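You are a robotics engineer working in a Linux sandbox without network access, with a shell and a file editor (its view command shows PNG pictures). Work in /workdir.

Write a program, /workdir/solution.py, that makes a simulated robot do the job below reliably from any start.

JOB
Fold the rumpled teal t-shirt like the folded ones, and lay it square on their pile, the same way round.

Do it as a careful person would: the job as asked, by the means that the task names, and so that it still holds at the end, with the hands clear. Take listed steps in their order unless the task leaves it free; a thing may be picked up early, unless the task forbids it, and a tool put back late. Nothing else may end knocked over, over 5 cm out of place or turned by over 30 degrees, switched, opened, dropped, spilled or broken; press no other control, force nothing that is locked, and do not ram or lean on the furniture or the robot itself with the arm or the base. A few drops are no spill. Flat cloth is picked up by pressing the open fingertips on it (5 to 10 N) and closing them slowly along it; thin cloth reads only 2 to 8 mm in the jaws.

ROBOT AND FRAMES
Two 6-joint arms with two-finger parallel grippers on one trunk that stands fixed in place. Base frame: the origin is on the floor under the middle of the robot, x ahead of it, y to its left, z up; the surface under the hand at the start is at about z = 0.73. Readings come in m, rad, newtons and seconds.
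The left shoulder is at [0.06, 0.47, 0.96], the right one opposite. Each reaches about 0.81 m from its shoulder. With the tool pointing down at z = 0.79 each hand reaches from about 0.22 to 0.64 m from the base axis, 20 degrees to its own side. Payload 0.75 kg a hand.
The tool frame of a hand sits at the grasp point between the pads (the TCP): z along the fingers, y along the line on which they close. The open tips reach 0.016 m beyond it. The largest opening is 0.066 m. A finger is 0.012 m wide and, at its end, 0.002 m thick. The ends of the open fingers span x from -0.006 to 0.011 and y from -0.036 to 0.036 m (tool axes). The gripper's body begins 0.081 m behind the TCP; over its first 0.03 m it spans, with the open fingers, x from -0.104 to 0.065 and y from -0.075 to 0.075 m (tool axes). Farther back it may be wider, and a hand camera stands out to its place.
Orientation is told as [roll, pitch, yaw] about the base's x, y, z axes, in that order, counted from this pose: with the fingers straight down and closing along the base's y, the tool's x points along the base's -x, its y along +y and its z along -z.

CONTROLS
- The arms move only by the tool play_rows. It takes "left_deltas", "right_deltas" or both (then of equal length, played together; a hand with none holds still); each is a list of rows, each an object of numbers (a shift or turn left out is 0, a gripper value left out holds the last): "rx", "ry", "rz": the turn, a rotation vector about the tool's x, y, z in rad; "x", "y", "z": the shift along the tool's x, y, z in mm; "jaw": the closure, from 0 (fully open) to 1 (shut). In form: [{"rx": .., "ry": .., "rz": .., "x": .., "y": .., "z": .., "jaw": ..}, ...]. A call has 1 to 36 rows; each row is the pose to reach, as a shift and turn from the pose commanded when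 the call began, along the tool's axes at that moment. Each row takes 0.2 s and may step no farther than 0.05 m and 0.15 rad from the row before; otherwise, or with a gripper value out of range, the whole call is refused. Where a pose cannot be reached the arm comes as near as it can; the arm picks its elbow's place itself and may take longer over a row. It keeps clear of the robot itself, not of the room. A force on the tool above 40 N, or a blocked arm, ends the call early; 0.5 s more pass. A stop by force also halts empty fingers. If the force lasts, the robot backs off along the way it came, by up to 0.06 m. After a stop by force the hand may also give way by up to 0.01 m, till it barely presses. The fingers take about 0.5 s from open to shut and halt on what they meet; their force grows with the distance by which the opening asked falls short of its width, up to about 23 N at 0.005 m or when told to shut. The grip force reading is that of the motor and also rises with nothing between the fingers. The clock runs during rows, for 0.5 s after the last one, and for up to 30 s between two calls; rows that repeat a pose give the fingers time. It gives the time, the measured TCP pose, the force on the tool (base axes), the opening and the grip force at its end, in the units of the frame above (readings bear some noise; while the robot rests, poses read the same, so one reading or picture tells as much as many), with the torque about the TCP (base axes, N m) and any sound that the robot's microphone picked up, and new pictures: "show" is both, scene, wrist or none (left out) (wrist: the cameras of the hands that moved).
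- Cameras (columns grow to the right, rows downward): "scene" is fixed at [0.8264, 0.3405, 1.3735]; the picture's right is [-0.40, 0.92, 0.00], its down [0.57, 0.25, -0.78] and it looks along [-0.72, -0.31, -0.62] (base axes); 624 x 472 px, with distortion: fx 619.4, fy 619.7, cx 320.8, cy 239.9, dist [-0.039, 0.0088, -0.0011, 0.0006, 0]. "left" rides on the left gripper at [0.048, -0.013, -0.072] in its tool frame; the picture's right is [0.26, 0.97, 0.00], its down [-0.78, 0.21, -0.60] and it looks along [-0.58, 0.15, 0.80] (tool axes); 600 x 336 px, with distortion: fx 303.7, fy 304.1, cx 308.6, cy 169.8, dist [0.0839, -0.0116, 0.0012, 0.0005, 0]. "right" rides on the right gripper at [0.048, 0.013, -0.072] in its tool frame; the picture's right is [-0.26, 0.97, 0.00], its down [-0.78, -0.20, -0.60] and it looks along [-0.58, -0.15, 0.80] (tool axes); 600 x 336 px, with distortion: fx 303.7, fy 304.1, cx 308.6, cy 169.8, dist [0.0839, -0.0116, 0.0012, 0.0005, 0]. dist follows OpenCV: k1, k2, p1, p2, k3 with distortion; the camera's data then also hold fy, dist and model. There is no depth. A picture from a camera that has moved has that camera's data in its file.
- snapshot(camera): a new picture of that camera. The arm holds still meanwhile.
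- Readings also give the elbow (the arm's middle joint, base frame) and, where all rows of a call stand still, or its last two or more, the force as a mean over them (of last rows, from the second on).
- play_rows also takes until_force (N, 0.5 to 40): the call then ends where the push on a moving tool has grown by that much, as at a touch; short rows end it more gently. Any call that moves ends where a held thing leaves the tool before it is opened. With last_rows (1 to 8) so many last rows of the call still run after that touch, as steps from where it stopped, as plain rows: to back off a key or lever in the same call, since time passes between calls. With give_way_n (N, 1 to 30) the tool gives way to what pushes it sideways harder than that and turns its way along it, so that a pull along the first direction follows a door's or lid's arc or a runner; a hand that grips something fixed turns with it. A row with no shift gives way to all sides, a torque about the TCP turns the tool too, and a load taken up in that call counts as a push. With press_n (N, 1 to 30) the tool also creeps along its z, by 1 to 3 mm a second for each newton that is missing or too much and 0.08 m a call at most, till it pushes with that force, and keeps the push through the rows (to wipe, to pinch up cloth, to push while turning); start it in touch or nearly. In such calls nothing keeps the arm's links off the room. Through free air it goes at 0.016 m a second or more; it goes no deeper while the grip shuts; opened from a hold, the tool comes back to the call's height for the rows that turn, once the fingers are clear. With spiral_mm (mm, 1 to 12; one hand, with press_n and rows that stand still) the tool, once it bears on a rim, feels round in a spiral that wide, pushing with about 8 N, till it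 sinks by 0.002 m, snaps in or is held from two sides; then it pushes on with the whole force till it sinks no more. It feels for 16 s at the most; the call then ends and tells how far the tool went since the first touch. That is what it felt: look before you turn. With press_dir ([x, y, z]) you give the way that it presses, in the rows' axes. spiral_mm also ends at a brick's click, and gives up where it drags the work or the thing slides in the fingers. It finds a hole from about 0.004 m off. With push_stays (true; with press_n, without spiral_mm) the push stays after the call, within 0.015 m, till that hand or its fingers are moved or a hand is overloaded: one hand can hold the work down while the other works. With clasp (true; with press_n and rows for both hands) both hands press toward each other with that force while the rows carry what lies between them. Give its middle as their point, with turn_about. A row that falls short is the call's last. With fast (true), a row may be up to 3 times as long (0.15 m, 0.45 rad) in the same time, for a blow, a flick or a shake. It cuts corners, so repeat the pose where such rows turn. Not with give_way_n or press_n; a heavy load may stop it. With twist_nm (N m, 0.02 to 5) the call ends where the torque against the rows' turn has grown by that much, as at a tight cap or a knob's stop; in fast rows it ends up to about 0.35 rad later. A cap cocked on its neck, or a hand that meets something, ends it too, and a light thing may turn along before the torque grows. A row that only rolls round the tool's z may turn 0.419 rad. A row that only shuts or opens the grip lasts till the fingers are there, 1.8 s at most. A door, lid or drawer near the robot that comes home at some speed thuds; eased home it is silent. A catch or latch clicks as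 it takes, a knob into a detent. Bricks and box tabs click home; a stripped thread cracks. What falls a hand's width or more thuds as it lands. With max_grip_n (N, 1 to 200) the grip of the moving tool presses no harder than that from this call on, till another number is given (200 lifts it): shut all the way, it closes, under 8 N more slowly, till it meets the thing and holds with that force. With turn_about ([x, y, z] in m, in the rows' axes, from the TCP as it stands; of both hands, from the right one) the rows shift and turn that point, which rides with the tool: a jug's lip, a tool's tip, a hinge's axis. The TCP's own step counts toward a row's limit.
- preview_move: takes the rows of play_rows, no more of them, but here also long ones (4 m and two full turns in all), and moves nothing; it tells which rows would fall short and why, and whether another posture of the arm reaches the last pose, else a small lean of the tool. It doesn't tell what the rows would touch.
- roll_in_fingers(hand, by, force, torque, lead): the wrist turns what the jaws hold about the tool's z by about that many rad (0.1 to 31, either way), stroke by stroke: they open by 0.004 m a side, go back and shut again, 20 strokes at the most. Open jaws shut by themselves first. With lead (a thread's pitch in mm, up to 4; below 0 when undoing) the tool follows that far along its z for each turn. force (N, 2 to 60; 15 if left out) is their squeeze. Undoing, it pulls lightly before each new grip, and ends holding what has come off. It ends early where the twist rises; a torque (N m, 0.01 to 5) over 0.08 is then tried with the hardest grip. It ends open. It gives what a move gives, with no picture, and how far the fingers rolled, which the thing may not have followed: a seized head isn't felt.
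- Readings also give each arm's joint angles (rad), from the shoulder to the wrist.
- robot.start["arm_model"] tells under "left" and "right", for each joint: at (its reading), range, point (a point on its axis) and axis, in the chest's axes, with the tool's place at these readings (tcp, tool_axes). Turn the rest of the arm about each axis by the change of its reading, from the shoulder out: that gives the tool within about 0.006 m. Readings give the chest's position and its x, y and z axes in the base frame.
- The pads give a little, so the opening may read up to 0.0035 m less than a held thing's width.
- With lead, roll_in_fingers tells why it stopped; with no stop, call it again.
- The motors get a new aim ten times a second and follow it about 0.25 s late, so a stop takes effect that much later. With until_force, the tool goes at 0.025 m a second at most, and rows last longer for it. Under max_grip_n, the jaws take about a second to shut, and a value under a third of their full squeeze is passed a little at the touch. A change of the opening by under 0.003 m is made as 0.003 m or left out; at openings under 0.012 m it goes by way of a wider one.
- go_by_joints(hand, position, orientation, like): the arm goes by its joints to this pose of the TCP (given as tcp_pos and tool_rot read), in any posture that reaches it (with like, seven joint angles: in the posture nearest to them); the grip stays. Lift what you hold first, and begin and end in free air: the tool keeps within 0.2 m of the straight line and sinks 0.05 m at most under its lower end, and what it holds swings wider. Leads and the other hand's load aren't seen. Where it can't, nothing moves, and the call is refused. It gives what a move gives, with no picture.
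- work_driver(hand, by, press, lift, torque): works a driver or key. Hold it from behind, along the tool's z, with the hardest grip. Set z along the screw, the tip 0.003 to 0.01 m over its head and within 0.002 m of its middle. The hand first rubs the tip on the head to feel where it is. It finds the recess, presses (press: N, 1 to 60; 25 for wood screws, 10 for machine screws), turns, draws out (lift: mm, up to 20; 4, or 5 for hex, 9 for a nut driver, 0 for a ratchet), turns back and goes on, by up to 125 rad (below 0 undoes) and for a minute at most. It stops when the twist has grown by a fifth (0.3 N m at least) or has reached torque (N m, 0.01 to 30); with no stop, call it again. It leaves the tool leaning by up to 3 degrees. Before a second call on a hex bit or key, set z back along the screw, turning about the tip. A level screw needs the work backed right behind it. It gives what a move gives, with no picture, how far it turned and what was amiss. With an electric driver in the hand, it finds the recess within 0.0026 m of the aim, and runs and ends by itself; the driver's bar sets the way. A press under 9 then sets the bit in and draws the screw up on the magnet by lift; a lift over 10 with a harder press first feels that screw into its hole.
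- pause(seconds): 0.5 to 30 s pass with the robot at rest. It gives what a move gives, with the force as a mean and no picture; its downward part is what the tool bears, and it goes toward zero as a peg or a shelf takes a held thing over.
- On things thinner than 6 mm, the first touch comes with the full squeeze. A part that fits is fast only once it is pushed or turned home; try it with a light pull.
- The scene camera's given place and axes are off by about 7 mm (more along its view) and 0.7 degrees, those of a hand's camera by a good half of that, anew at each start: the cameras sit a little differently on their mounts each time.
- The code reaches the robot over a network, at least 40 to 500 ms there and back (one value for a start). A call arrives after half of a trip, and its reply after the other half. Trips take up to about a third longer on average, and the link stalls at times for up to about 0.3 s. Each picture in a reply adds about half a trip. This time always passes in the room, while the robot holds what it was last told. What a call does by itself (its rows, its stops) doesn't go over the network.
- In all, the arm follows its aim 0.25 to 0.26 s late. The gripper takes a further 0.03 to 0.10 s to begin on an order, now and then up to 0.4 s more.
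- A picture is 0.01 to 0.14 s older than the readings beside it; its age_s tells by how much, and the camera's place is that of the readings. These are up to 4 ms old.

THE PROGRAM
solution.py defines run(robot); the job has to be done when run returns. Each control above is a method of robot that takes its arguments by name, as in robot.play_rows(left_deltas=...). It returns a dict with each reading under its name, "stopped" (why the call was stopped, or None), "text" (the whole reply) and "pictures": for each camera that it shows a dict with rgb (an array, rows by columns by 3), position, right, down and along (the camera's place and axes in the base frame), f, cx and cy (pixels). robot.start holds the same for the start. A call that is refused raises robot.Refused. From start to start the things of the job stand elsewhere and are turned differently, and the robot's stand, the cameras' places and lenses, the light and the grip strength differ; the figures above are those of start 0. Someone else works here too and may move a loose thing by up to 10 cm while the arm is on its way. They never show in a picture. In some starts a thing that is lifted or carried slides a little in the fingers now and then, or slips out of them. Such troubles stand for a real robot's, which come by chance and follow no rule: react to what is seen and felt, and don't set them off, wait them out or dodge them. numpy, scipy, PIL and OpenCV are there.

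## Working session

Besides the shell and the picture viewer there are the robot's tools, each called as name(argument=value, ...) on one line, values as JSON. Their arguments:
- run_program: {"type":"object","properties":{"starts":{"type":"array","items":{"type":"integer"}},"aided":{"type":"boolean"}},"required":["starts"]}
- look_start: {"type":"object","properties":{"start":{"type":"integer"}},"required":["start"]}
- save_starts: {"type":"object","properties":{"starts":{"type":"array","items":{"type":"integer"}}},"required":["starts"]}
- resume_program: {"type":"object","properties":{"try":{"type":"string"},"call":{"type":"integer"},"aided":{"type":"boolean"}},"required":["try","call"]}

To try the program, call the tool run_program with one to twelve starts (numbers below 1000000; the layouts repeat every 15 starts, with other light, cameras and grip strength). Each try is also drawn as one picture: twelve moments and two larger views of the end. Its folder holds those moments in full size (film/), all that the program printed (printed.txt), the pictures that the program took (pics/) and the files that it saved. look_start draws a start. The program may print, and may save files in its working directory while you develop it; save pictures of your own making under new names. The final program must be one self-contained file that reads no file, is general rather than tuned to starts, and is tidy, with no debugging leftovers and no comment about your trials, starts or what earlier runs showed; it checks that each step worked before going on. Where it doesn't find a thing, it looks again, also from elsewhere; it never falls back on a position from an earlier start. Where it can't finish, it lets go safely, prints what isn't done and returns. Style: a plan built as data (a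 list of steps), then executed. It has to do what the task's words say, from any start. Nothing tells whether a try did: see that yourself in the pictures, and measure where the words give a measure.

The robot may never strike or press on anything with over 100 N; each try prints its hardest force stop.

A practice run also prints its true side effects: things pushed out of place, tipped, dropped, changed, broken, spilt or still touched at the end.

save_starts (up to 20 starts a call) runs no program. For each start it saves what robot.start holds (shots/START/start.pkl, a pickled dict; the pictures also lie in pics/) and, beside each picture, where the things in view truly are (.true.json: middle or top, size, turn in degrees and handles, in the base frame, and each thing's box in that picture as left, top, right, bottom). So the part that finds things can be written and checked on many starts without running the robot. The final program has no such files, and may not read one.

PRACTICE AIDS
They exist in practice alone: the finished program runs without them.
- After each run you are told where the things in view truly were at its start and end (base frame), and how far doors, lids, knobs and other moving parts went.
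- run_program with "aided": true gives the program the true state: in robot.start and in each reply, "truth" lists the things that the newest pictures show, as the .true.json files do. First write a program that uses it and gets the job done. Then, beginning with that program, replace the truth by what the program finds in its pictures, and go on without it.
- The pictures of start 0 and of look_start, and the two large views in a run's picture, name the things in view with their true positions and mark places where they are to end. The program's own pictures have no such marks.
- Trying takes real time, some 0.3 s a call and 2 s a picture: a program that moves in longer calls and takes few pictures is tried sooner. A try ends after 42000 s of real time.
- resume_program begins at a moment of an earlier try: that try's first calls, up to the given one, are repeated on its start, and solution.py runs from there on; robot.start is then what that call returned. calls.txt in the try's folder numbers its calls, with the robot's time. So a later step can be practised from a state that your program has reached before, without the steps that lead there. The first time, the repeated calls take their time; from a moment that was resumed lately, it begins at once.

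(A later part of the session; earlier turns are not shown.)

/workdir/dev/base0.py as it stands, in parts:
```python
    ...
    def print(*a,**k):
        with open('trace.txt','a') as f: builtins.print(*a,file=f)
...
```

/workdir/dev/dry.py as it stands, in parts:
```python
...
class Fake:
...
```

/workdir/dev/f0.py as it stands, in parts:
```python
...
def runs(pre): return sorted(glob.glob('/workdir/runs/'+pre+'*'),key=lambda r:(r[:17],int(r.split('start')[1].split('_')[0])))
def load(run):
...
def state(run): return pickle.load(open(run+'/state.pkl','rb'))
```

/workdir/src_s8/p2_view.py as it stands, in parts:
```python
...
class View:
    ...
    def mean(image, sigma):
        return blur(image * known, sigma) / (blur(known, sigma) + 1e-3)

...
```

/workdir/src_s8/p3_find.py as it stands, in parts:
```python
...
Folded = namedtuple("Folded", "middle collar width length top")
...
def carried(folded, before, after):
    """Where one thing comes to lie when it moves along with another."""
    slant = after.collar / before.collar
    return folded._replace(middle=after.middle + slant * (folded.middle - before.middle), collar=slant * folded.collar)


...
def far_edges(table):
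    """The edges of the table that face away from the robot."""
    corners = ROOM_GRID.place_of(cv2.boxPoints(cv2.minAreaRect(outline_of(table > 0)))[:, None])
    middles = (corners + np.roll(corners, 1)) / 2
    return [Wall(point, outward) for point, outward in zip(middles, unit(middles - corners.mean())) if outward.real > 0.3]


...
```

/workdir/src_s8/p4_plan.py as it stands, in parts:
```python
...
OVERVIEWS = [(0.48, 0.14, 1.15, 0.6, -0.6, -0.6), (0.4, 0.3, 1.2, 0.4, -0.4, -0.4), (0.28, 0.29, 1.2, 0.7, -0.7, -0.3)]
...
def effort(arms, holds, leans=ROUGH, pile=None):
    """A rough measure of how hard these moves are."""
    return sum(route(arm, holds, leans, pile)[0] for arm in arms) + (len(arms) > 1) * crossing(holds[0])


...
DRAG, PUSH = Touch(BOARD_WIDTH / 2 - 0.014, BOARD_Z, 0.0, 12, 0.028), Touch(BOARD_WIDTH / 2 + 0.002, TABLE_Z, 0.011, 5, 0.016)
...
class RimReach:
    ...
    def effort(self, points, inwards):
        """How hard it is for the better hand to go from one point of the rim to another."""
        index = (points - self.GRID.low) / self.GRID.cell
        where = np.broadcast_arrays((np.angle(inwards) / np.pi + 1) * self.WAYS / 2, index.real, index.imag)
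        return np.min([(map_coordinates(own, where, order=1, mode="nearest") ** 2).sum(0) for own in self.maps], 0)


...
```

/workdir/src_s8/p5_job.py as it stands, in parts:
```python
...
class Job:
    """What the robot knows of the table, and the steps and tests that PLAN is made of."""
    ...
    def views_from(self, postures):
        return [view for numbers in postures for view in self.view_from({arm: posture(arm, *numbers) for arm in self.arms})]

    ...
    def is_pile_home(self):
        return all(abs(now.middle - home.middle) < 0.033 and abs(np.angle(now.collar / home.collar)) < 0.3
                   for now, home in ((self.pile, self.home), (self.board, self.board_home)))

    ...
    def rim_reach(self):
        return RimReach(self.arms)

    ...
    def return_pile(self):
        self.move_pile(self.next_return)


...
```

```bash
cd /workdir; cat > dev/j5.py <<'E'
# returns from given places, in the layout of a run: RUN:middle:deg
exec(open('/workdir/dev/g1.py').read().split("T=[]")[0])
def make(r):
    S=state(r); o=pickle.load(open(sorted(glob.glob(r+'/log/*.pkl'))[0],'rb')) if os.path.exists(r+'/log') else pickle.load(open(r+'/log.pkl','rb'))[0]
    f=Fake(globals(),o); job=Job(f); job.table=S['table']; job.pile=job.home=Folded(*S.get('home',S['pile'])); job.board=job.board_home=Folded(job.pile.middle+job.pile.collar*(0.005+0.005j),job.pile.collar,0.21,0.25,0.738); job.views_from(OVERVIEWS[-1:])
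    for x in job.arms: x.walls=far_edges(job.table)
    return job
if __name__=='__main__':
  jobs={}
  for spec in sys.argv[1:]:
    s,m,a=spec.split(':'); r=runs(s)[0]; job=jobs[r]=jobs.get(r) or make(r); job.pile,job.board=job.home,job.board_home
    p=job.pile._replace(middle=complex(m),collar=np.exp(1j*np.radians(int(a)))); job.board=carried(job.board,job.pile,p); job.pile=p; job.shunned.clear()
    rnd=np.random.default_rng(2); print(spec,end=''); PK=poking
    if os.environ.get('V'):
        def poking(arm,points,z,inw):
            mv=PK(arm,points,z,inw); print('\n     ',arm.name,'PD'[int(z>0.735)],np.round(points,3),round(mv.effort,1),'map',job.rim_reach.effort(points,inw).round(1),end=''); return mv
    def slide(sl,mv):
        e=sl.board; n=e._replace(middle=e.middle+0.008*complex(*rnd.normal(size=2)),collar=e.collar*np.exp(0.12j*rnd.normal()))
        print(' [%s%.0f%s %.2f,%.2f %.0f]'%('PD'[sl.touch is DRAG]+next(iter(mv.poses[0])).name[0],mv.effort,'*'*len(job.shunned),n.middle.real,n.middle.imag,np.degrees(np.angle(n.collar))),end='',flush=True)
        job.pile,job.board=carried(job.pile,job.board,n),n
    job.slide=slide; job.measure_pile=lambda near:None; job.return_pile(); print(job.is_pile_home(),flush=True); poking=PK
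E
time V=1 python dev/j5.py 037_start149:0.393-0.247j:-44 | head -40
```

```text
037_start149:0.393-0.247j:-44
      left P [0.411-0.093j 0.364-0.132j] 2.5 map 7.6
      right P [0.411-0.093j 0.364-0.132j] 16.9 map 7.6 [Pl3 0.39,-0.27 -41]
      left P [0.384-0.117j 0.353-0.298j] 256.9 map 2.5
      right P [0.384-0.117j 0.353-0.298j] 2.0 map 2.5 [Pr2 0.36,-0.42 -26]
      left P [0.317-0.265j 0.295-0.447j] 1123.0 map 1.3
      right P [0.317-0.265j 0.295-0.447j] 0.9 map 1.3 [Pr1 0.37,-0.55 -9]
      left D [0.485-0.477j 0.528-0.426j] 3503.4 map 1.4
      right D [0.485-0.477j 0.528-0.426j] 0.9 map 1.4 [Dr1 0.41,-0.51 -8]
      left P [0.323-0.376j 0.329-0.454j] 1730.3 map 1.4
      right P [0.323-0.376j 0.329-0.454j] 0.9 map 1.4 [Pr1 0.42,-0.56 1]True
real	0m4.900s
user	0m4.329s
sys	0m0.668s
```

```bash
cd /workdir; V=1 python dev/j5.py 037_start149:0.398-0.256j:-44 037_start149:0.40-0.25j:-48 | cut -c1-150 | head -70; python dev/j5.py 037_start149:0.431-0.325j:-58 037_start149:0.376-0.243j:-48 037_start149:0.42-0.36j:-70 037_start149:0.39-0.286j:-58  037_start149:0.38-0.31j:-72
```

```text
037_start149:0.398-0.256j:-44
      left P [0.41-0.099j 0.37-0.277j] 219.2 map 11.9
      right P [0.41-0.099j 0.37-0.277j] 13.3 map 11.9
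      left D [0.468-0.19j  0.43 -0.159j] 222.1 map 5.8
      right D [0.468-0.19j  0.43 -0.159j] 2.6 map 5.8 [Dr3* 0.39,-0.24 -40]
      left P [0.38 -0.086j 0.353-0.267j] 176.4 map 6.2
      right P [0.38 -0.086j 0.353-0.267j] 8.3 map 6.2 [Pr8* 0.36,-0.38 -24]
      left P [0.317-0.235j 0.299-0.417j] 863.2 map 1.3
      right P [0.317-0.235j 0.299-0.417j] 0.9 map 1.3 [Pr1* 0.38,-0.52 -7]
      left D [0.49 -0.443j 0.534-0.42j ] 3158.5 map 1.4
      right D [0.49 -0.443j 0.534-0.42j ] 0.9 map 1.4 [Dr1* 0.41,-0.49 -10]
      left P [0.328-0.36j  0.322-0.455j] 1640.2 map 1.4
      right P [0.328-0.36j  0.322-0.455j] 0.9 map 1.4 [Pr1* 0.42,-0.56 2]True
037_start149:0.40-0.25j:-48
      left D [0.408-0.115j 0.47 -0.196j] 231.3 map 7.1
      right D [0.408-0.115j 0.47 -0.196j] 12.2 map 7.1
      left D [0.497-0.214j 0.466-0.176j] 424.6 map 10.8
      right D [0.497-0.214j 0.466-0.176j] 5.3 map 10.8 [Dr5* 0.39,-0.24 -44]
      left D [0.382-0.101j 0.387-0.034j] 1.8 map 2.2
      right D [0.382-0.101j 0.387-0.034j] 52.0 map 2.2 [Dl2* 0.37,-0.17 -38]
      left D [0.401-0.074j 0.417-0.009j] 1.6 map 1.6
      right D [0.401-0.074j 0.417-0.009j] 202.7 map 1.6 [Dl2* 0.38,-0.11 -35]
      left P [0.365+0.049j 0.334-0.132j] 2.0 map 1.5
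      right P [0.365+0.049j 0.334-0.132j] 217.0 map 1.5 [Pl2* 0.38,-0.25 -26]
      left P [0.335-0.099j 0.354-0.281j] 206.8 map 2.0
      right P [0.335-0.099j 0.354-0.281j] 0.9 map 2.0 [Pr1* 0.41,-0.41 -15]
      left P [0.377-0.277j 0.35 -0.458j] 1429.6 map 1.4
      right P [0.377-0.277j 0.35 -0.458j] 0.9 map 1.4 [Pr1* 0.42,-0.55 -3]True
037_start149:0.431-0.325j:-58 [Dr5 0.39,-0.26 -38] [Pr3 0.37,-0.40 -23] [Pr1 0.39,-0.53 -5] [Dr1 0.42,-0.51 -11] [Pr1 0.42,-0.56 0]True
037_start149:0.376-0.243j:-48 [Dr5 0.43,-0.35 -70] [Dr2 0.41,-0.43 -76] [Dr1* 0.38,-0.35 -54] [Dr5* 0.39,-0.28 -37] [Pr1* 0.38,-0.44 -22] [Dr1* 0.42,-0.42 -27] [Pr1* 0.39,-0.49 -3] [Pr1* 0.42,-0.55 3]True
037_start149:0.42-0.36j:-70 [Dr9 0.39,-0.26 -44] [Pr8 0.37,-0.33 -32] [Pr1 0.38,-0.48 -22] [Dr1 0.44,-0.45 -27] [Pr1 0.42,-0.57 0]True
037_start149:0.39-0.286j:-58 [Dr2 0.41,-0.36 -72] [Dr1 0.39,-0.48 -86] [Dr9 0.42,-0.38 -55] [Dr2 0.38,-0.29 -31] [Pr1 0.37,-0.43 -10] [Pr1 0.43,-0.56 2]True
037_start149:0.38-0.31j:-72 [Dr1 0.38,-0.42 -91] [Dr9 0.41,-0.36 -64] [Pr2 0.38,-0.42 -59] [Dr5 0.40,-0.32 -32] [Pr1 0.39,-0.46 -10] [Pr1 0.42,-0.55 -5]True
```

```bash
cd /workdir; cat > dev/j6.py <<'E'
import glob,re,numpy as np,pickle
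from scipy.optimize import least_squares
np.set_printoptions(precision=3,suppress=True,linewidth=170)
D=[]
for f in sorted(glob.glob('/workdir/runs/0[3-9]*/notes.txt')):
    L=open(f).read().split('\n')
    for k,l in enumerate(L):
        m=re.match(r'\s+\[(\d+)\] slide (.)(.)(\d+) sh\d+ (\S+) (\S+) -> (\S+) (-?\d+)',l)
        if not m: continue
        def pose(l):
            b=re.search(r'b\[(\S+), (\S+)\](-?\d+)',l); p=re.match(r'\s+pile (\S+) (-?\d+)',l)
            if b: return complex(float(b[1]),float(b[2])),np.exp(1j*np.radians(int(b[3])+90))
            if p: return complex(p[1]),np.exp(1j*np.radians(int(p[2])))
        a,b=pose(L[k-1]),pose(L[k+1])
        if a and b: D.append((f[14:26],m[2],m[3],int(m[4]),complex(m[5]),complex(m[6]),(b[0]-a[0])/a[1],np.angle(b[1]/a[1]),'b[' in L[k+1]))
pickle.dump(D,open('/tmp/slides.pkl','wb'))
for kind in 'DP':
    R=[d for d in D if d[1]==kind and abs(d[7])<1.2]; p,w,s,t=(np.array([d[k] for d in R]) for k in (4,5,6,7))
    u=w/abs(w); run=0.011 if kind=='P' else 0; spot=p+run*u; way=w-(run+0.012)*u
    moved=s+spot*np.exp(1j*t)-spot; ok=abs(moved-way)<0.045; print(kind,len(R),ok.sum())
    print(' spot moved - planned (along way, across):',((moved-way)/u)[ok].mean().round(4),((moved-way)/u)[ok].real.std().round(4),((moved-way)/u)[ok].imag.std().round(4))
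    def model(x):
        b=np.angle(spot/way)
        if kind=='P': b=np.angle(spot/(-1j*np.exp(1j*x[2]*np.angle(way*1j))))
        k=x[0]+x[1]*(spot.real/0.1)**2
        return 2*np.arctan(np.tan(b/2)*np.exp(-abs(way)*k))-b
    for x0,free in (([1/0.31,0,1],[]),([3,0,1],[0]),([3,0,1],[0,1]),([3,0,1],[0,2]),([3,0,1],[0,1,2])):
        x=np.array(x0,float)
        def res(y): x[free]=y; return (model(x)-t)[ok]
        if free: x[free]=least_squares(res,x[free],loss='soft_l1',f_scale=0.1).x
        print('  ',x,np.degrees(np.sqrt(np.mean((model(x)-t)[ok]**2))).round(1))
    for d,e,g,o in sorted(zip(R,model(x),(moved-way)/u,ok),key=lambda z:z[0][4].real):
        if kind=='P' or not o or abs(e-d[7])>0.12: print('     ',d[0],d[2],d[3],f'{d[4]:.2f} {d[5]:.2f} turn {np.degrees(d[7]):.0f} model {np.degrees(e):.0f} miss {g*1000:.0f}')
E
python dev/j6.py
```

```text
D 79 75
 spot moved - planned (along way, across): (-0.0068-0.0024j) 0.0079 0.009
   [3.226 0.    1.   ] 6.1
   [2.917 0.    1.   ] 5.9
   [1.585 1.673 1.   ] 5.1
   [2.917 0.    1.   ] 5.9
   [1.585 1.673 1.   ] 5.1
      036_start121 r 1 -0.10+0.09j 0.02+0.17j turn -28 model -21 miss -6-1j
      036_start124 r 1 -0.10+0.09j -0.05+0.17j turn -20 model -13 miss -13-8j
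      036_start124 l 1 -0.10+0.09j -0.01+0.08j turn -15 model -8 miss -3-4j
      037_start140 r 1 -0.10+0.09j 0.00+0.14j turn -23 model -15 miss -3-2j
      037_start144 r 1 -0.10+0.09j 0.05+0.17j turn -31 model -23 miss -3-1j
      037_start149 r 1 -0.10+0.09j 0.02+0.15j turn -27 model -19 miss -4-1j
      036_start122 r 2 -0.07+0.09j 0.00+0.15j turn 2 model -10 miss -29+22j
      036_start127 r 61 -0.07+0.09j 0.17-0.01j turn -8 model -18 miss -28-17j
      036_start127 r 36 -0.07+0.09j -0.17-0.01j turn 0 model 16 miss -165-1j
      036_start133 r 1 -0.07+0.09j 0.02+0.12j turn -18 model -9 miss -5-10j
      037_start137 r 1 -0.07+0.09j 0.04+0.13j turn -21 model -12 miss -15+1j
      036_start122 r 1 -0.03+0.09j -0.12+0.06j turn 2 model 8 miss -76+1j
      036_start124 l 1 0.03+0.09j 0.02+0.17j turn 16 model 3 miss -20-8j
      037_start139 l 2 0.03+0.09j -0.02+0.15j turn 18 model 6 miss -27-1j
      037_start135 r 2 0.07+0.09j 0.00+0.10j turn 16 model 7 miss -1+11j
      037_start135 r 1 0.07+0.09j 0.01+0.10j turn 13 model 5 miss -2+8j
      036_start122 r 1 0.10+0.09j 0.12+0.02j turn -8 model -9 miss -43-41j
      036_start127 r 2 0.10+0.09j -0.05+0.17j turn 33 model 23 miss -3+2j
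      036_start127 l 83 0.10+0.09j -0.17-0.01j turn 0 model 22 miss -153+1j
P 50 40
 spot moved - planned (along way, across): (-0.0027-0.0042j) 0.0121 0.0171
   [3.226 0.    1.   ] 9.3
   [4.133 0.    1.   ] 7.8
   [3.207 1.2   1.   ] 7.5
   [4.021 0.    0.481] 6.6
   [3.536 0.568 0.497] 6.4
      036_start124 r 1 -0.11+0.12j 0.04-0.07j turn 6 model 7 miss -19-15j
      036_start124 r 1 -0.11+0.12j 0.02-0.04j turn 4 model 2 miss 3-10j
      036_start127 r 1 -0.11+0.12j 0.08-0.13j turn 14 model 17 miss -12-50j
      037_start137 r 3 -0.11+0.12j 0.10-0.16j turn 13 model 23 miss -1-31j
      037_start139 r 1 -0.11+0.12j 0.10-0.16j turn 23 model 23 miss -2-41j
      036_start124 l 3 -0.10+0.12j 0.08-0.17j turn 11 model 25 miss -93-17j
      036_start124 r 2 -0.10+0.12j 0.08-0.17j turn 12 model 25 miss -73-27j
      036_start124 r 1 -0.10+0.12j 0.06-0.13j turn 9 model 19 miss -49-16j
      037_start139 r 1 -0.10+0.12j 0.06-0.13j turn 23 model 19 miss 7-29j
      037_start140 r 1 -0.10+0.12j 0.08-0.17j turn 25 model 25 miss 3-17j
      037_start144 r 1 -0.10+0.12j 0.08-0.17j turn 39 model 25 miss 4-20j
      037_start137 l 2 -0.10+0.12j 0.02-0.06j turn 6 model 5 miss 2-12j
      037_start139 l 4 -0.10+0.12j 0.06-0.17j turn 2 model 27 miss -146-3j
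      036_start121 r 1 -0.10+0.12j 0.03-0.13j turn 24 model 18 miss 6-20j
      037_start149 r 1 -0.10+0.12j 0.04-0.18j turn 33 model 29 miss 7+0j
      036_start127 r 1 -0.10+0.12j 0.02-0.18j turn 11 model 30 miss -101-8j
      037_start140 l 5 -0.10+0.12j 0.02-0.15j turn 20 model 23 miss 7-10j
      036_start132 r 1 -0.10+0.12j -0.00-0.17j turn 29 model 28 miss -4+25j
      037_start137 r 1 -0.10+0.12j 0.00-0.18j turn 31 model 31 miss 8+12j
      037_start144 l 2 -0.10+0.12j 0.00-0.11j turn 18 model 16 miss 7-3j
      036_start121 l 2 -0.10+0.12j -0.02-0.18j turn 23 model 33 miss -3-3j
      037_start149 r 1 -0.10+0.12j -0.01-0.13j turn 22 model 21 miss 10+9j
      036_start124 r 1 -0.10+0.12j -0.03-0.14j turn 17 model 26 miss -16+12j
      036_start132 l 2 -0.10+0.12j -0.03-0.13j turn 16 model 22 miss -15+17j
      036_start133 l 2 -0.10+0.12j -0.03-0.14j turn 19 model 26 miss -3+7j
      037_start149 r 10 -0.10+0.12j -0.03-0.14j turn 23 model 26 miss 7+5j
      037_start144 r 1 -0.07+0.12j 0.02-0.09j turn 10 model 8 miss 7-11j
      036_start122 r 1 -0.07+0.12j -0.02-0.18j turn 28 model 25 miss 55-39j
      037_start135 r 1 -0.07+0.12j -0.02-0.16j turn 22 model 22 miss 14+4j
      036_start133 r 1 -0.06+0.12j -0.04-0.11j turn 13 model 15 miss -10+4j
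      037_start139 r 2 -0.04+0.12j 0.08-0.17j turn -13 model 4 miss -15-24j
      036_start124 r 2 -0.04+0.12j 0.04-0.18j turn -14 model 9 miss -19+11j
      037_start139 l 3 -0.03+0.12j -0.04-0.16j turn 19 model 15 miss 15+17j
      036_start127 r 1 -0.03+0.12j -0.03-0.07j turn 5 model 6 miss -16-2j
      036_start127 r 1 -0.03+0.12j -0.02-0.04j turn 0 model 2 miss -14+1j
      036_start132 r 2 -0.00+0.12j 0.04-0.16j turn -8 model -4 miss -24-14j
      037_start135 r 2 0.00+0.12j -0.04-0.11j turn 6 model 3 miss -5+8j
      037_start139 r 2 0.00+0.12j -0.03-0.07j turn 0 model 2 miss -2+13j
      036_start127 r 2 0.03+0.12j 0.04-0.18j turn -4 model -17 miss -136-7j
      036_start127 l 7 0.03+0.12j 0.02-0.18j turn -13 model -15 miss -14-38j
      037_start140 r 1 0.04+0.12j -0.05-0.10j turn 1 model -2 miss 0+9j
      036_start127 r 2 0.07+0.12j -0.02-0.16j turn -23 model -19 miss -27-29j
      036_start127 l 25 0.07+0.12j -0.08-0.17j turn -1 model -15 miss -153+2j
      037_start135 r 2 0.07+0.12j -0.07-0.11j turn -8 model -8 miss -12+25j
      036_start121 r 1 0.10+0.12j 0.02-0.08j turn -8 model -11 miss -11-8j
      036_start122 r 1 0.10+0.12j -0.03-0.11j turn -12 model -14 miss -45+32j
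      036_start127 r 1 0.10+0.12j -0.04-0.18j turn -31 model -29 miss -26-23j
      037_start135 r 1 0.10+0.12j -0.06-0.17j turn -38 model -27 miss 21+17j
      037_start144 r 1 0.10+0.12j -0.06-0.17j turn -28 model -27 miss 14+12j
      036_start122 r 2 0.10+0.12j -0.04-0.09j turn -10 model -10 miss 8-18j
```

```bash
cd /workdir; ls; wc -l src/*.py; cat dev/mk.sh; ls runs | tail -20
```

```text
__pycache__
dev
mont.py
pics
runs
shots
solution.py
src
src_old
src_s1
src_s2
src_s3
src_s4
src_s5
src_s6
src_s7
src_s8
start0
viz
  280 src/p1_arm.py
  260 src/p2_view.py
  293 src/p3_find.py
  335 src/p4_plan.py
  597 src/p5_job.py
 1765 total
#!/bin/bash
cd /workdir; cat src/p*.py dev/wrap.py "${@/#/dev/}" > solution.py
032_start113
033_start112
034_start105
034_start112
034_start113
035_start109
035_start112
036_start121
036_start122
036_start124
036_start127
036_start132
036_start133
037_start135
037_start137
037_start139
037_start140
037_start144
037_start149
038_start139
```

```bash
cd /workdir; sed -n 1,420p src/p5_job.py
```

```text
# ---------------------------------------------------------------- the job

def mirrored(*points):
    return np.r_[points, np.conj(points)]


STRING = Drape(0.0, [(0.5, 0.53), (0.36, 0.39), (0.04, 0.06), (0.0, 0.025)], mirrored(0.02j, 0.25 + 0.07j, 0.48 + 0.03j))
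SHAKE = Drape(0.44, [(0.34, 0.33), (0.29, 0.22), (0.0, 0.025)], mirrored(0.22j, 0.27 + 0.17j))
FLATTEN = Drape(0.29, [(0.16, 0.48), (0.36, 0.47), (0.36, 0.47), (0.33, 0.35), (0.04, 0.05), (0.0, 0.02)],
                mirrored(-0.025 + 0.16j, 0.33 + 0.19j, 0.44 + 0.1j))
# The rows for each leg of FLATTEN: it swings the shirt out beyond the hands' reach before it is drawn flat.
FLING = (2, 2, 1, 9, 2)
HALVE = Drape(None, [(0.24, 0.255), (0.03, 0.05), (0.0, 0.025)], mirrored(-0.025 + 0.11j, 0.135j, 0.1 + 0.145j, 0.2 + 0.11j))
HALF_OUTLINE = mirrored(-0.02, -0.02 + 0.08j, -0.02 + 0.16j, 0.06 + 0.195j, 0.12 + 0.22j, 0.15 + 0.18j, 0.18 + 0.14j, 0.215 + 0.06j, 0.21)
STACK = Drape(None, [(0.28, 0.295), (0.14, 0.15), (0.04, 0.05), (0.0, 0.022)], None, 0.25)
TUCK = Drape(None, STACK.way[1:], None, 0.04)

# How cloth is pinched: the opening, how far below the surface the fingertips are sent, and the least
# that the jaws read when they hold enough layers.
Grip = namedtuple("Grip", "opening depth thickness")
TIP_GRIP, HEM_GRIP = Grip(0.04, -0.001, 0.001), Grip(0.035, 0.004, 0.001)
SIDE_GRIP, STACK_GRIP, TUCK_GRIP = Grip(0.042, 0.006, 0.0024), Grip(0.054, 0.008, 0.0042), Grip(0.046, 0.007, 0.0024)

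# Counted outward from the pile's side: the line at which the first side is taken, with the shirt in the middle, and
# where it is let go; the same for the second side, which is taken where it lies. The first fold rolls inward then.
STACK_TAKE, STACK_LEAVE, TUCK_TAKE, TUCK_LEAVE = -0.016, 0.005, -0.04, -0.017
# The share of its length, from the hem, at which the shirt is halved, and how far from its ends the half is taken.
HALVING_SHARE, END_INSET, FOLD_SPAN = 0.48, 0.022, 0.162
# The folds draw the shirt's collar in, so it is set down this far toward the pile's collar.
STACK_AHEAD = 0.014
# The rounded edges of a shirt on the pile make it look this much smaller all round.
ROUNDING = 0.006
HEM_INSET, FOLD_STRETCH, LONGEST_SPAN, MOST_EFFORT = 0.001, 0.009, 0.5, 60
# A hand that presses down slides away from its shoulder by this share of the way that it is held back.
SPLAY = 0.6
TAUT_FORCE, SLIDE_EFFORT, MOST_SLIDES = 14, 10, 12
# How far the pile may be turned while the shirt is folded onto it.
SLANTS = np.radians(np.arange(-60, 76, 15))


def shifted(poses, shift):
    return {arm: Pose(pose.position + shift, pose.axes) for arm, pose in poses.items()}


def parted(poses, shift):
    """The left hand shifted this way and the right hand the other."""
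    return {arm: Pose(pose.position + at(arm.side * shift, 0.0), pose.axes) for arm, pose in poses.items()}


def crush(clearance):
    """Grows from 0 as cloth lies closer to the board than this."""
    return excess((0.024 - clearance) / 0.007) + excess((0.052 - clearance) / 0.035)


def ring(middle, radius):
    return middle + radius * np.exp(0.25j * np.pi * np.arange(8))


class Job:
    """What the robot knows of the table, and the steps and tests that PLAN is made of."""

    def __init__(self, robot):
        self.body = Body(robot)
        self.arms = self.body.arms
        self.samples = {}
        self.table = self.pile = self.home = self.board = self.board_home = None
        self.cloth = self.hem = self.front = self.half = self.package = None
        self.shunned = []
        self.on_pile = self.pile_moved = False
        self.loose = 0
        self.widest = SHAKE.span

    # -------------------------------------------------------- looking

    def travel(self, poses, opening, show=None):
        """Bring hands to these poses through free air; a hand that is not needed, or might meet the other, rests first."""
        gaps = [gap({arm: by_joints(arm, arm.goal, pose, share) for arm, pose in poses.items()}) for share in np.linspace(0, 1, 9)]
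        close = min(gaps) < min(0.2, gaps[0], gaps[-1])
        rests = {arm: posture(arm, *OVERVIEWS[-1]) for arm in self.arms if close or arm not in poses}
        rests = {arm: rest for arm, rest in rests.items() if rows_needed(arm.goal, rest) > 0.5}
        stopped = (rests and self.body.move(Way(rests), between=by_joints)
                   or self.body.move(Way(poses, opening), Way(poses), between=by_joints, show=show))
        if stopped:
            raise Setback(stopped)

    def view_from(self, poses):
        self.travel(poses, JAW_SPAN, "wrist")
        views = self.body.views()
        self.samples.update((view.arm, view) for view in views)
        return views

    def views_from(self, postures):
        return [view for numbers in postures for view in self.view_from({arm: posture(arm, *numbers) for arm in self.arms})]

    def close_views(self, points, z, count, earlier=()):
        arm, views = min(self.arms, key=lambda arm: abs(flat(arm.shoulder) - points.mean())), list(earlier)
        for _ in range(count):
            views += self.view_from({arm: vantage(self.samples[arm], points, z, views)})
        return views

    def survey(self):
        """Calibrate the arms and find the table and the pile; a second round looks from other places."""
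        views = []
        for offset in (0, (-0.02, 0.03, -0.01, 0.15, 0.05, -0.05)):
            views += self.views_from(np.add(SURVEY, offset))
            for arm in self.arms:
                mask_fingers(arm, views)
            table = find_table(views) if len(calibrate(self.arms, views)) >= 10 else None
            near = None if table is None else spot_pile(views, table)
            if near is not None:
                for arm in self.arms:
                    arm.walls = far_edges(table)
                self.measure_pile(near)
                self.table = table
                return
        raise Setback("the table or the pile cannot be made out")

    def measure_pile(self, near):
        """Find the pile and its board close to a point: by its orange shirt, or by the teal one once that covers it."""
        views = []
        for radius in (0.14, 0.19, 0.24):
            views = self.close_views(ring(near, radius), TABLE_Z + 0.06, 2 if views else 3, views)
            pile = self.pile_under_shirt(views) if self.on_pile else find_pile(views, near, self.pile and self.pile.collar)
            if pile:
                board = find_board(views, pile)
                guess = carried(self.board, self.pile, pile) if self.board else pile._replace(width=BOARD_WIDTH, length=BOARD_LENGTH)
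                self.pile, self.board = pile, board or guess
                if board:
                    break
        if not pile:
            raise Setback("the pile cannot be made out")
        if not (self.pile_moved or self.on_pile):
            self.home, self.board_home = self.pile, self.board

    def pile_under_shirt(self, views):
        cloth = Cloth(views, self.cloth.z)
        package = cloth.folded(self.pile.collar) if cloth.whole else None
        if package is None:
            return None
        pile = carried(self.pile, self.package, package)
        self.cloth, self.package = cloth, package
        return pile

    def look(self):
        """Find the shirt and work out how it lies."""
        if self.table is None:
            self.survey()
        self.hem = self.front = self.half = self.package = None
        if self.on_pile:
            self.cloth = Cloth(self.close_views(ring(self.pile.middle, 0.16), self.pile.top, 3), self.pile.top + 0.018)
            self.on_pile = self.cloth.area > 0 and (self.cloth.inside(ring(self.pile.middle, 0.06)) > 0).any()
        if self.on_pile:
            self.package = self.cloth.folded(self.pile.collar)
        else:
            views = self.views_from(OVERVIEWS)
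            self.cloth = Cloth(views)
            if not self.cloth.whole:
                views += self.views_from([numbers for numbers in SURVEY if numbers not in OVERVIEWS])
                self.cloth = Cloth(views)
            if self.cloth.area < 0.008:
                raise Setback("the shirt cannot be found")
            if self.cloth.area < 0.055:
                self.cloth = Cloth(views, TABLE_Z + 0.02)
            elif self.cloth.area < 0.095:
                self.half = Cloth(views, TABLE_Z + 0.01).front(SHIRT_LENGTH / 2 + 0.01)
            if self.is_pile_home():
                self.hem, self.front = self.cloth.hem(), self.cloth.front(SHIRT_LENGTH)

    def room(self):
        """How far each cell of ROOM_GRID lies inside the table's edge and clear of the pile and its way home."""
        return np.min([self.table] + [beyond(board, ROOM_GRID.points) - 0.025 for board in self.lane(self.home) + [self.board]]
                      + [-0.03 - wall.beyond(ROOM_GRID.points) for wall in self.body.left.walls], 0)

    # -------------------------------------------------------- tests

    @property
    def width(self):
        return self.pile.width + 2 * ROUNDING

    @property
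    def length(self):
        return self.pile.length + 2 * ROUNDING

    @property
    def fold_line(self):
        """How far from its middle the shirt's first side is folded."""
        return self.width / 2 + STACK_TAKE

    def is_pile_home(self):
        return all(abs(now.middle - home.middle) < 0.033 and abs(np.angle(now.collar / home.collar)) < 0.3
                   for now, home in ((self.pile, self.home), (self.board, self.board_home)))

    def is_at_hand(self):
        return not self.on_pile and self.is_pile_home() and self.pinch_effort(*self.cloth.tips(0.024), LOOSE) < 20

    def shows_hem(self):
        return self.hem is not None

    def lies_face_up(self):
        return self.front is not None

    def is_halved(self):
        half = self.half
        return (half is not None and abs(half.length - self.length) < 0.024 and half.bow < 0.012
                and ((half.cloth.outline - half.neck) / half.way).real.max() < 0.018)

    def is_folded(self):
        package = self.package
        return (package is not None and abs(package.width - self.width) < 0.028 and abs(package.length - self.length) < 0.03
                and beyond(package, self.cloth.outline).max() < 0.02)

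    def is_ready_to_stack(self):
        return self.is_halved() and self.next_draw() is None

    def is_half_stacked(self):
        """Whether the shirt lies on the pile with one side folded under and the print still over toward that side."""
        emblem, pile = self.cloth.emblem, self.pile
        if not (self.on_pile and self.loose) or emblem is None:
            return False
        place = (emblem - pile.middle) / pile.collar - (self.length / 2 - NECK_TO_PRINT)
        folded = self.cloth.reach(emblem + pile.collar * np.linspace(-0.04, 0.08, 13), -1j * self.loose * pile.collar)
        return abs(place.real) < 0.05 and 0.012 < -self.loose * place.imag < 0.08 and np.abs(folded - self.fold_line).max() < 0.045

    def is_stacked(self):
        if self.is_half_stacked() or not self.is_folded():
            return False
        misses = (corners_of(self.package) - corners_of(self.pile._replace(width=self.width, length=self.length))) / self.pile.collar
        return max(np.abs(misses.real).max(), np.abs(misses.imag).max()) < 0.032

    def is_done(self):
        return self.is_stacked() and self.is_pile_home()

    # -------------------------------------------------------- handling cloth

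    def pinch(self, poses, grip):
        """Press the open fingertips on the cloth and close them along it; a hand that gets too little goes deeper."""
        body = self.body
        poses = {arm: Pose(pose.position + 0.008 * abs(pose.axes[2, 0]) * UP, pose.axes) for arm, pose in poses.items()}
        self.travel(shifted(poses, 0.14 * UP), grip.opening)
        if body.move(Way(shifted(poses, 0.035 * UP), rows=4), show="wrist") or not all([arm.settle() for arm in poses]):
            raise Setback("the hands cannot get at the shirt")
        if not self.on_pile and self.cloth.has_moved(body.views()):
            raise Setback("the shirt has been moved")
        lacking = poses
        for depth in grip.depth + np.array([0.0, 0.004, 0.008]):
            down = {arm: Pose(pose.position + at(SPLAY * (depth + 0.003) * unit(flat(arm.shoulder - pose.position)), -depth), pose.axes)
                    for arm, pose in lacking.items()}
            if body.move(Way(shifted(lacking, 0.008 * UP), grip.opening), Way(down, rows=2), Way(down), Way(down, 0.0)):
                body.move(Way({arm: arm.goal for arm in lacking}, 0.0))
            lacking = {arm: pose for arm, pose in lacking.items() if not grip.thickness <= arm.width < 0.6 * grip.opening}
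            if not lacking:
                return
        if not all(0.001 <= arm.width < 0.6 * grip.opening for arm in lacking):
            raise Setback("a pinch came up empty")

    def let_go(self, arms, away=0j):
        """Open the hands where they are, then take them up."""
        poses = {arm: arm.goal for arm in arms}
        if self.body.move(Way(poses, 0.03), Way(shifted(poses, at(away, 0.025)), rows=2), Way(shifted(poses, at(away, 0.14)))):
            self.body.move(Way({arm: Pose(arm.goal.position + 0.1 * UP, arm.goal.axes) for arm in arms}, 0.03))

    def withdraw(self):
        """Open and raise whichever hand is down at the table."""
        low = [arm for arm in self.arms if arm.pose().position[2] < TABLE_Z + 0.13]
        if low:
            self.let_go(low)

    def pull_taut(self, poses, line, most):
        """Part the hands until the cloth between them pulls; returns how far each went."""
        self.body.move(Way(parted(poses, 0.015 * line), rows=2))
        self.body.move(Way(parted(poses, most * line)), until_force=TAUT_FORCE)
        return np.mean([arm.side * (flat(arm.goal.position - pose.position) / line).real for arm, pose in poses.items()]) * line

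    def put_back(self, poses):
        """Go back along a lift that was cut short, and let go where it began."""
        reached = np.argmin([sum(rows_needed(arm.goal, pose) for arm, pose in stop.items()) for stop in poses])
        self.body.move(*map(Way, poses[1:reached][::-1]), Way(shifted(poses[0], 0.02 * UP)))
        self.let_go(poses[0])

    def perform(self, move, grip, spread=0.0, fling=None):
        """Pinch, lift, lay down and let go. While it hangs, the cloth may be spread by up to so much."""
        if move.effort > MOST_EFFORT:
            raise OutOfReach("the hands cannot do that from here")
        self.pinch(move.poses[0], grip)
        poses, last = move.poses, move.holds[-1]
        stopped = self.body.move(*map(Way, poses[1:move.hang + 1]))
        if stopped:
            self.put_back(poses[:move.hang + 1])
            raise Setback(stopped)
        if spread > 0.03:
            gained = self.pull_taut(poses[move.hang], last.line, spread / 2)
            poses = [parted(stop, gained) for stop in poses]
        if fling:
            stopped = self.body.move(*(Way(stop, rows=rows) for stop, rows in zip(poses[move.hang + 1:], fling)), fast=True)
        else:
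            stopped = self.body.move(*map(Way, poses[move.hang + 1:]))
        if stopped:
            self.body.move(Way(poses[-1]))
        self.let_go(poses[0], 0.015 * unit(last.middle - move.holds[-2].middle))

    def pinch_effort(self, first, second, leans=ROUGH):
        return np.min([effort(self.arms, [hold], leans) for hold in pinches(first, second)], 0)

    def takes(self, first, second, leans=FINE):
        """The ways of pinching two points that are not much harder than the easiest."""
        holds = pinches(first, second)
        efforts = [effort(self.arms, [hold], leans) for hold in holds]
        return [hold for hold, own in zip(holds, efforts) if own < min(efforts) + 4]

    # -------------------------------------------------------- steps with the shirt

    def fetch(self):
        """Drag the shirt by one end to where both hands can take it."""
        if not (self.on_pile or self.is_pile_home()):
            return self.return_pile()
        places = ROOM_GRID.points[::6, ::6][self.room()[::6, ::6] > 0.05]
        tips, floor = ([self.pile.middle] * 2, self.pile.top) if self.on_pile else (self.cloth.tips(0.024), TABLE_Z)
        moves = []
        for tip, other in (tips, tips[::-1]):
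            apart = np.abs(other - places)
            costs = (self.pinch_effort(places, places + unit(other - places) * np.clip(apart, 0.3, SHAKE.span))
                     + excess((0.38 - apart) / 0.03) + 5 * np.abs(places - tip))
            for arm in self.arms:
                best = np.argmin(costs + excess((np.abs(places - flat(arm.shoulder)) - 0.64) / 0.02))
                holds = [Hold(tip + share * (places[best] - tip), z, unit(places[best] - tip))
                         for share, z in ((0, floor), (0.1, floor + 0.08), (0.5, floor + 0.12), (1, TABLE_Z + 0.025))]
                move = plan_move([arm], holds[:2], holds[2:], LOOSE)
                moves.append(move._replace(drawback=costs[best]))
        self.perform(cheapest(moves), TIP_GRIP)

    def string_out(self):
        """Hang the shirt by one end and lay it out in a line, then by the end that hung lowest."""
        def afterwards(place):
            return self.pinch_effort(place(0.02), place(0.46))

        held = self.cloth.middle
        for again in (False, True):
            if again:
                self.look()
            tip = max(self.cloth.tips(0.018), key=lambda tip: abs(tip - held))
            arm = min(self.arms, key=lambda arm: abs(tip - flat(arm.shoulder)))
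            move = cheapest(plan_drape([arm], self.room(), Hold(tip, TABLE_Z, 1j), STRING, trail, afterwards, LOOSE) for trail in (1, -1))
            self.perform(move, TIP_GRIP)
            held = move.holds[-1].middle
        self.widest = LONGEST_SPAN

    def shake_out(self):
        """Lift the shirt by its two furthest tips, pull it taut and lay it down again."""
        def afterwards(place):
            return self.pinch_effort(place(0.25 + 0.145j), place(0.25 - 0.145j))

        tips = self.cloth.tips(0.024)
        drape = SHAKE._replace(span=max(abs(tips[0] - tips[1]), 0.28))
        move = cheapest(plan_drape(self.arms, self.room(), pinch, drape, 1, afterwards, LOOSE) for pinch in self.takes(*tips, LOOSE))
        self.perform(move, TIP_GRIP, self.widest - drape.span)

    def lay_flat(self):
        """Lift the shirt by the corners of its hem and lay it down with the print on top."""
        def afterwards(place):
            return self.pinch_effort(place(0.2 + 0.145j), place(0.2 - 0.145j))

        way, emblem = unit(self.hem[-1] - self.hem[0]), self.cloth.emblem
        first, last = self.hem[0] + way * (0.014 + 1j * HEM_INSET), self.hem[-1] + way * (-0.014 + 1j * HEM_INSET)
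        face_up = emblem is not None and ((emblem - first) / way).imag > 0.18 and self.cloth.reach(emblem, 1j * way) > 0.08
        move = cheapest(plan_drape(self.arms, self.room(), pinch, FLATTEN, np.sign((pinch.line / way).real) * (-1 if face_up else 1),
                                   afterwards) for pinch in self.takes(first, last))
        self.perform(move, HEM_GRIP, fling=FLING)

    def halve(self):
        """Lift the shirt across its middle and lay it down on its lower half, clear of the pile's way."""
        def afterwards(place):
            return self.onward(place, *self.stations).min(-1)

        front = self.front
        sides = (front.place(HALVING_SHARE * front.length + 1j * side * (front.half_width(side) - 0.014)) for side in (1, -1))
        self.perform(cheapest(plan_drape(self.arms, self.room(), pinch, HALVE._replace(span=pinch.span + FOLD_STRETCH),
                                         np.sign((1j * front.way / pinch.line).real), afterwards)
                              for pinch in self.takes(*sides)), SIDE_GRIP)

    def stack_holds(self, pile, side, hand, span, ahead=0.0):
        """The holds with which a halved shirt, taken by the fold line of one side, is laid on a pile.

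        `hand` is 1 if the left hand has the collar's end, else -1. The shirt is laid so far to that side
        that the other fold line comes to lie where it can be pinched.
        """
        middle = pile.middle + pile.collar * (ahead + 1j * side * (self.width / 2 + STACK_LEAVE))
        return drape_holds(STACK._replace(span=span + FOLD_STRETCH), middle, hand * pile.collar, side * hand, pile.top)

    def tuck_holds(self, pile, side, hand, span, ahead=0.0):
        """The holds with which the side that hangs over a pile's edge is folded under."""
        middle = pile.middle + pile.collar * (ahead + 1j * side * (self.width / 2 + TUCK_LEAVE))
        return drape_holds(TUCK._replace(span=span + FOLD_STRETCH), middle, hand * pile.collar, side * hand, pile.top)

    def key_holds(self, pile):
        """The first and last holds of both folds onto a pile, for each first side and hand that may be used."""
        return {(side, hand): self.tuck_holds(pile, -side, hand, FOLD_SPAN)[::-2] + self.stack_holds(pile, side, hand, FOLD_SPAN)[::3]
                for side in (1, -1) for hand in (1, -1)}

    def stack_efforts(self, pile):
        return {key: effort(self.arms, holds, ALOFT, pile) for key, holds in self.key_holds(pile).items()}

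    def onward(self, place, goals, costs):
        """How hard it is to draw the pile to each goal and fold a halved shirt onto it there.

        `place` gives the points of one or more such shirts on the table, `costs` are the goals' stack_efforts.
        """
        way, efforts = place(1) - place(0), []
        for (side, hand), cost in costs.items():
            pinch = Hold(place(0.1 + 1j * side * self.fold_line), TABLE_Z, hand * way, FOLD_SPAN)
            efforts.append(np.add.outer(effort(self.arms, [pinch], WRY), cost)
                           + 0.5 * swing_between(np.asarray(pinch.line)[..., None], hand * goals.collar) ** 2)
        outline = np.array([place(point) for point in HALF_OUTLINE])[..., None]
        clearance = reduce(np.minimum, (beyond(board, point) for board in self.lane(goals) for point in outline))
        return np.min(efforts, 0) + crush(clearance) + 12 * slide_length(self.pile, goals, self.rim_side)

    def stack(self):
        """Lift the halved shirt by one side's fold line and draw it onto the pile, so that this side folds under."""
        half, moves = self.half, []
```

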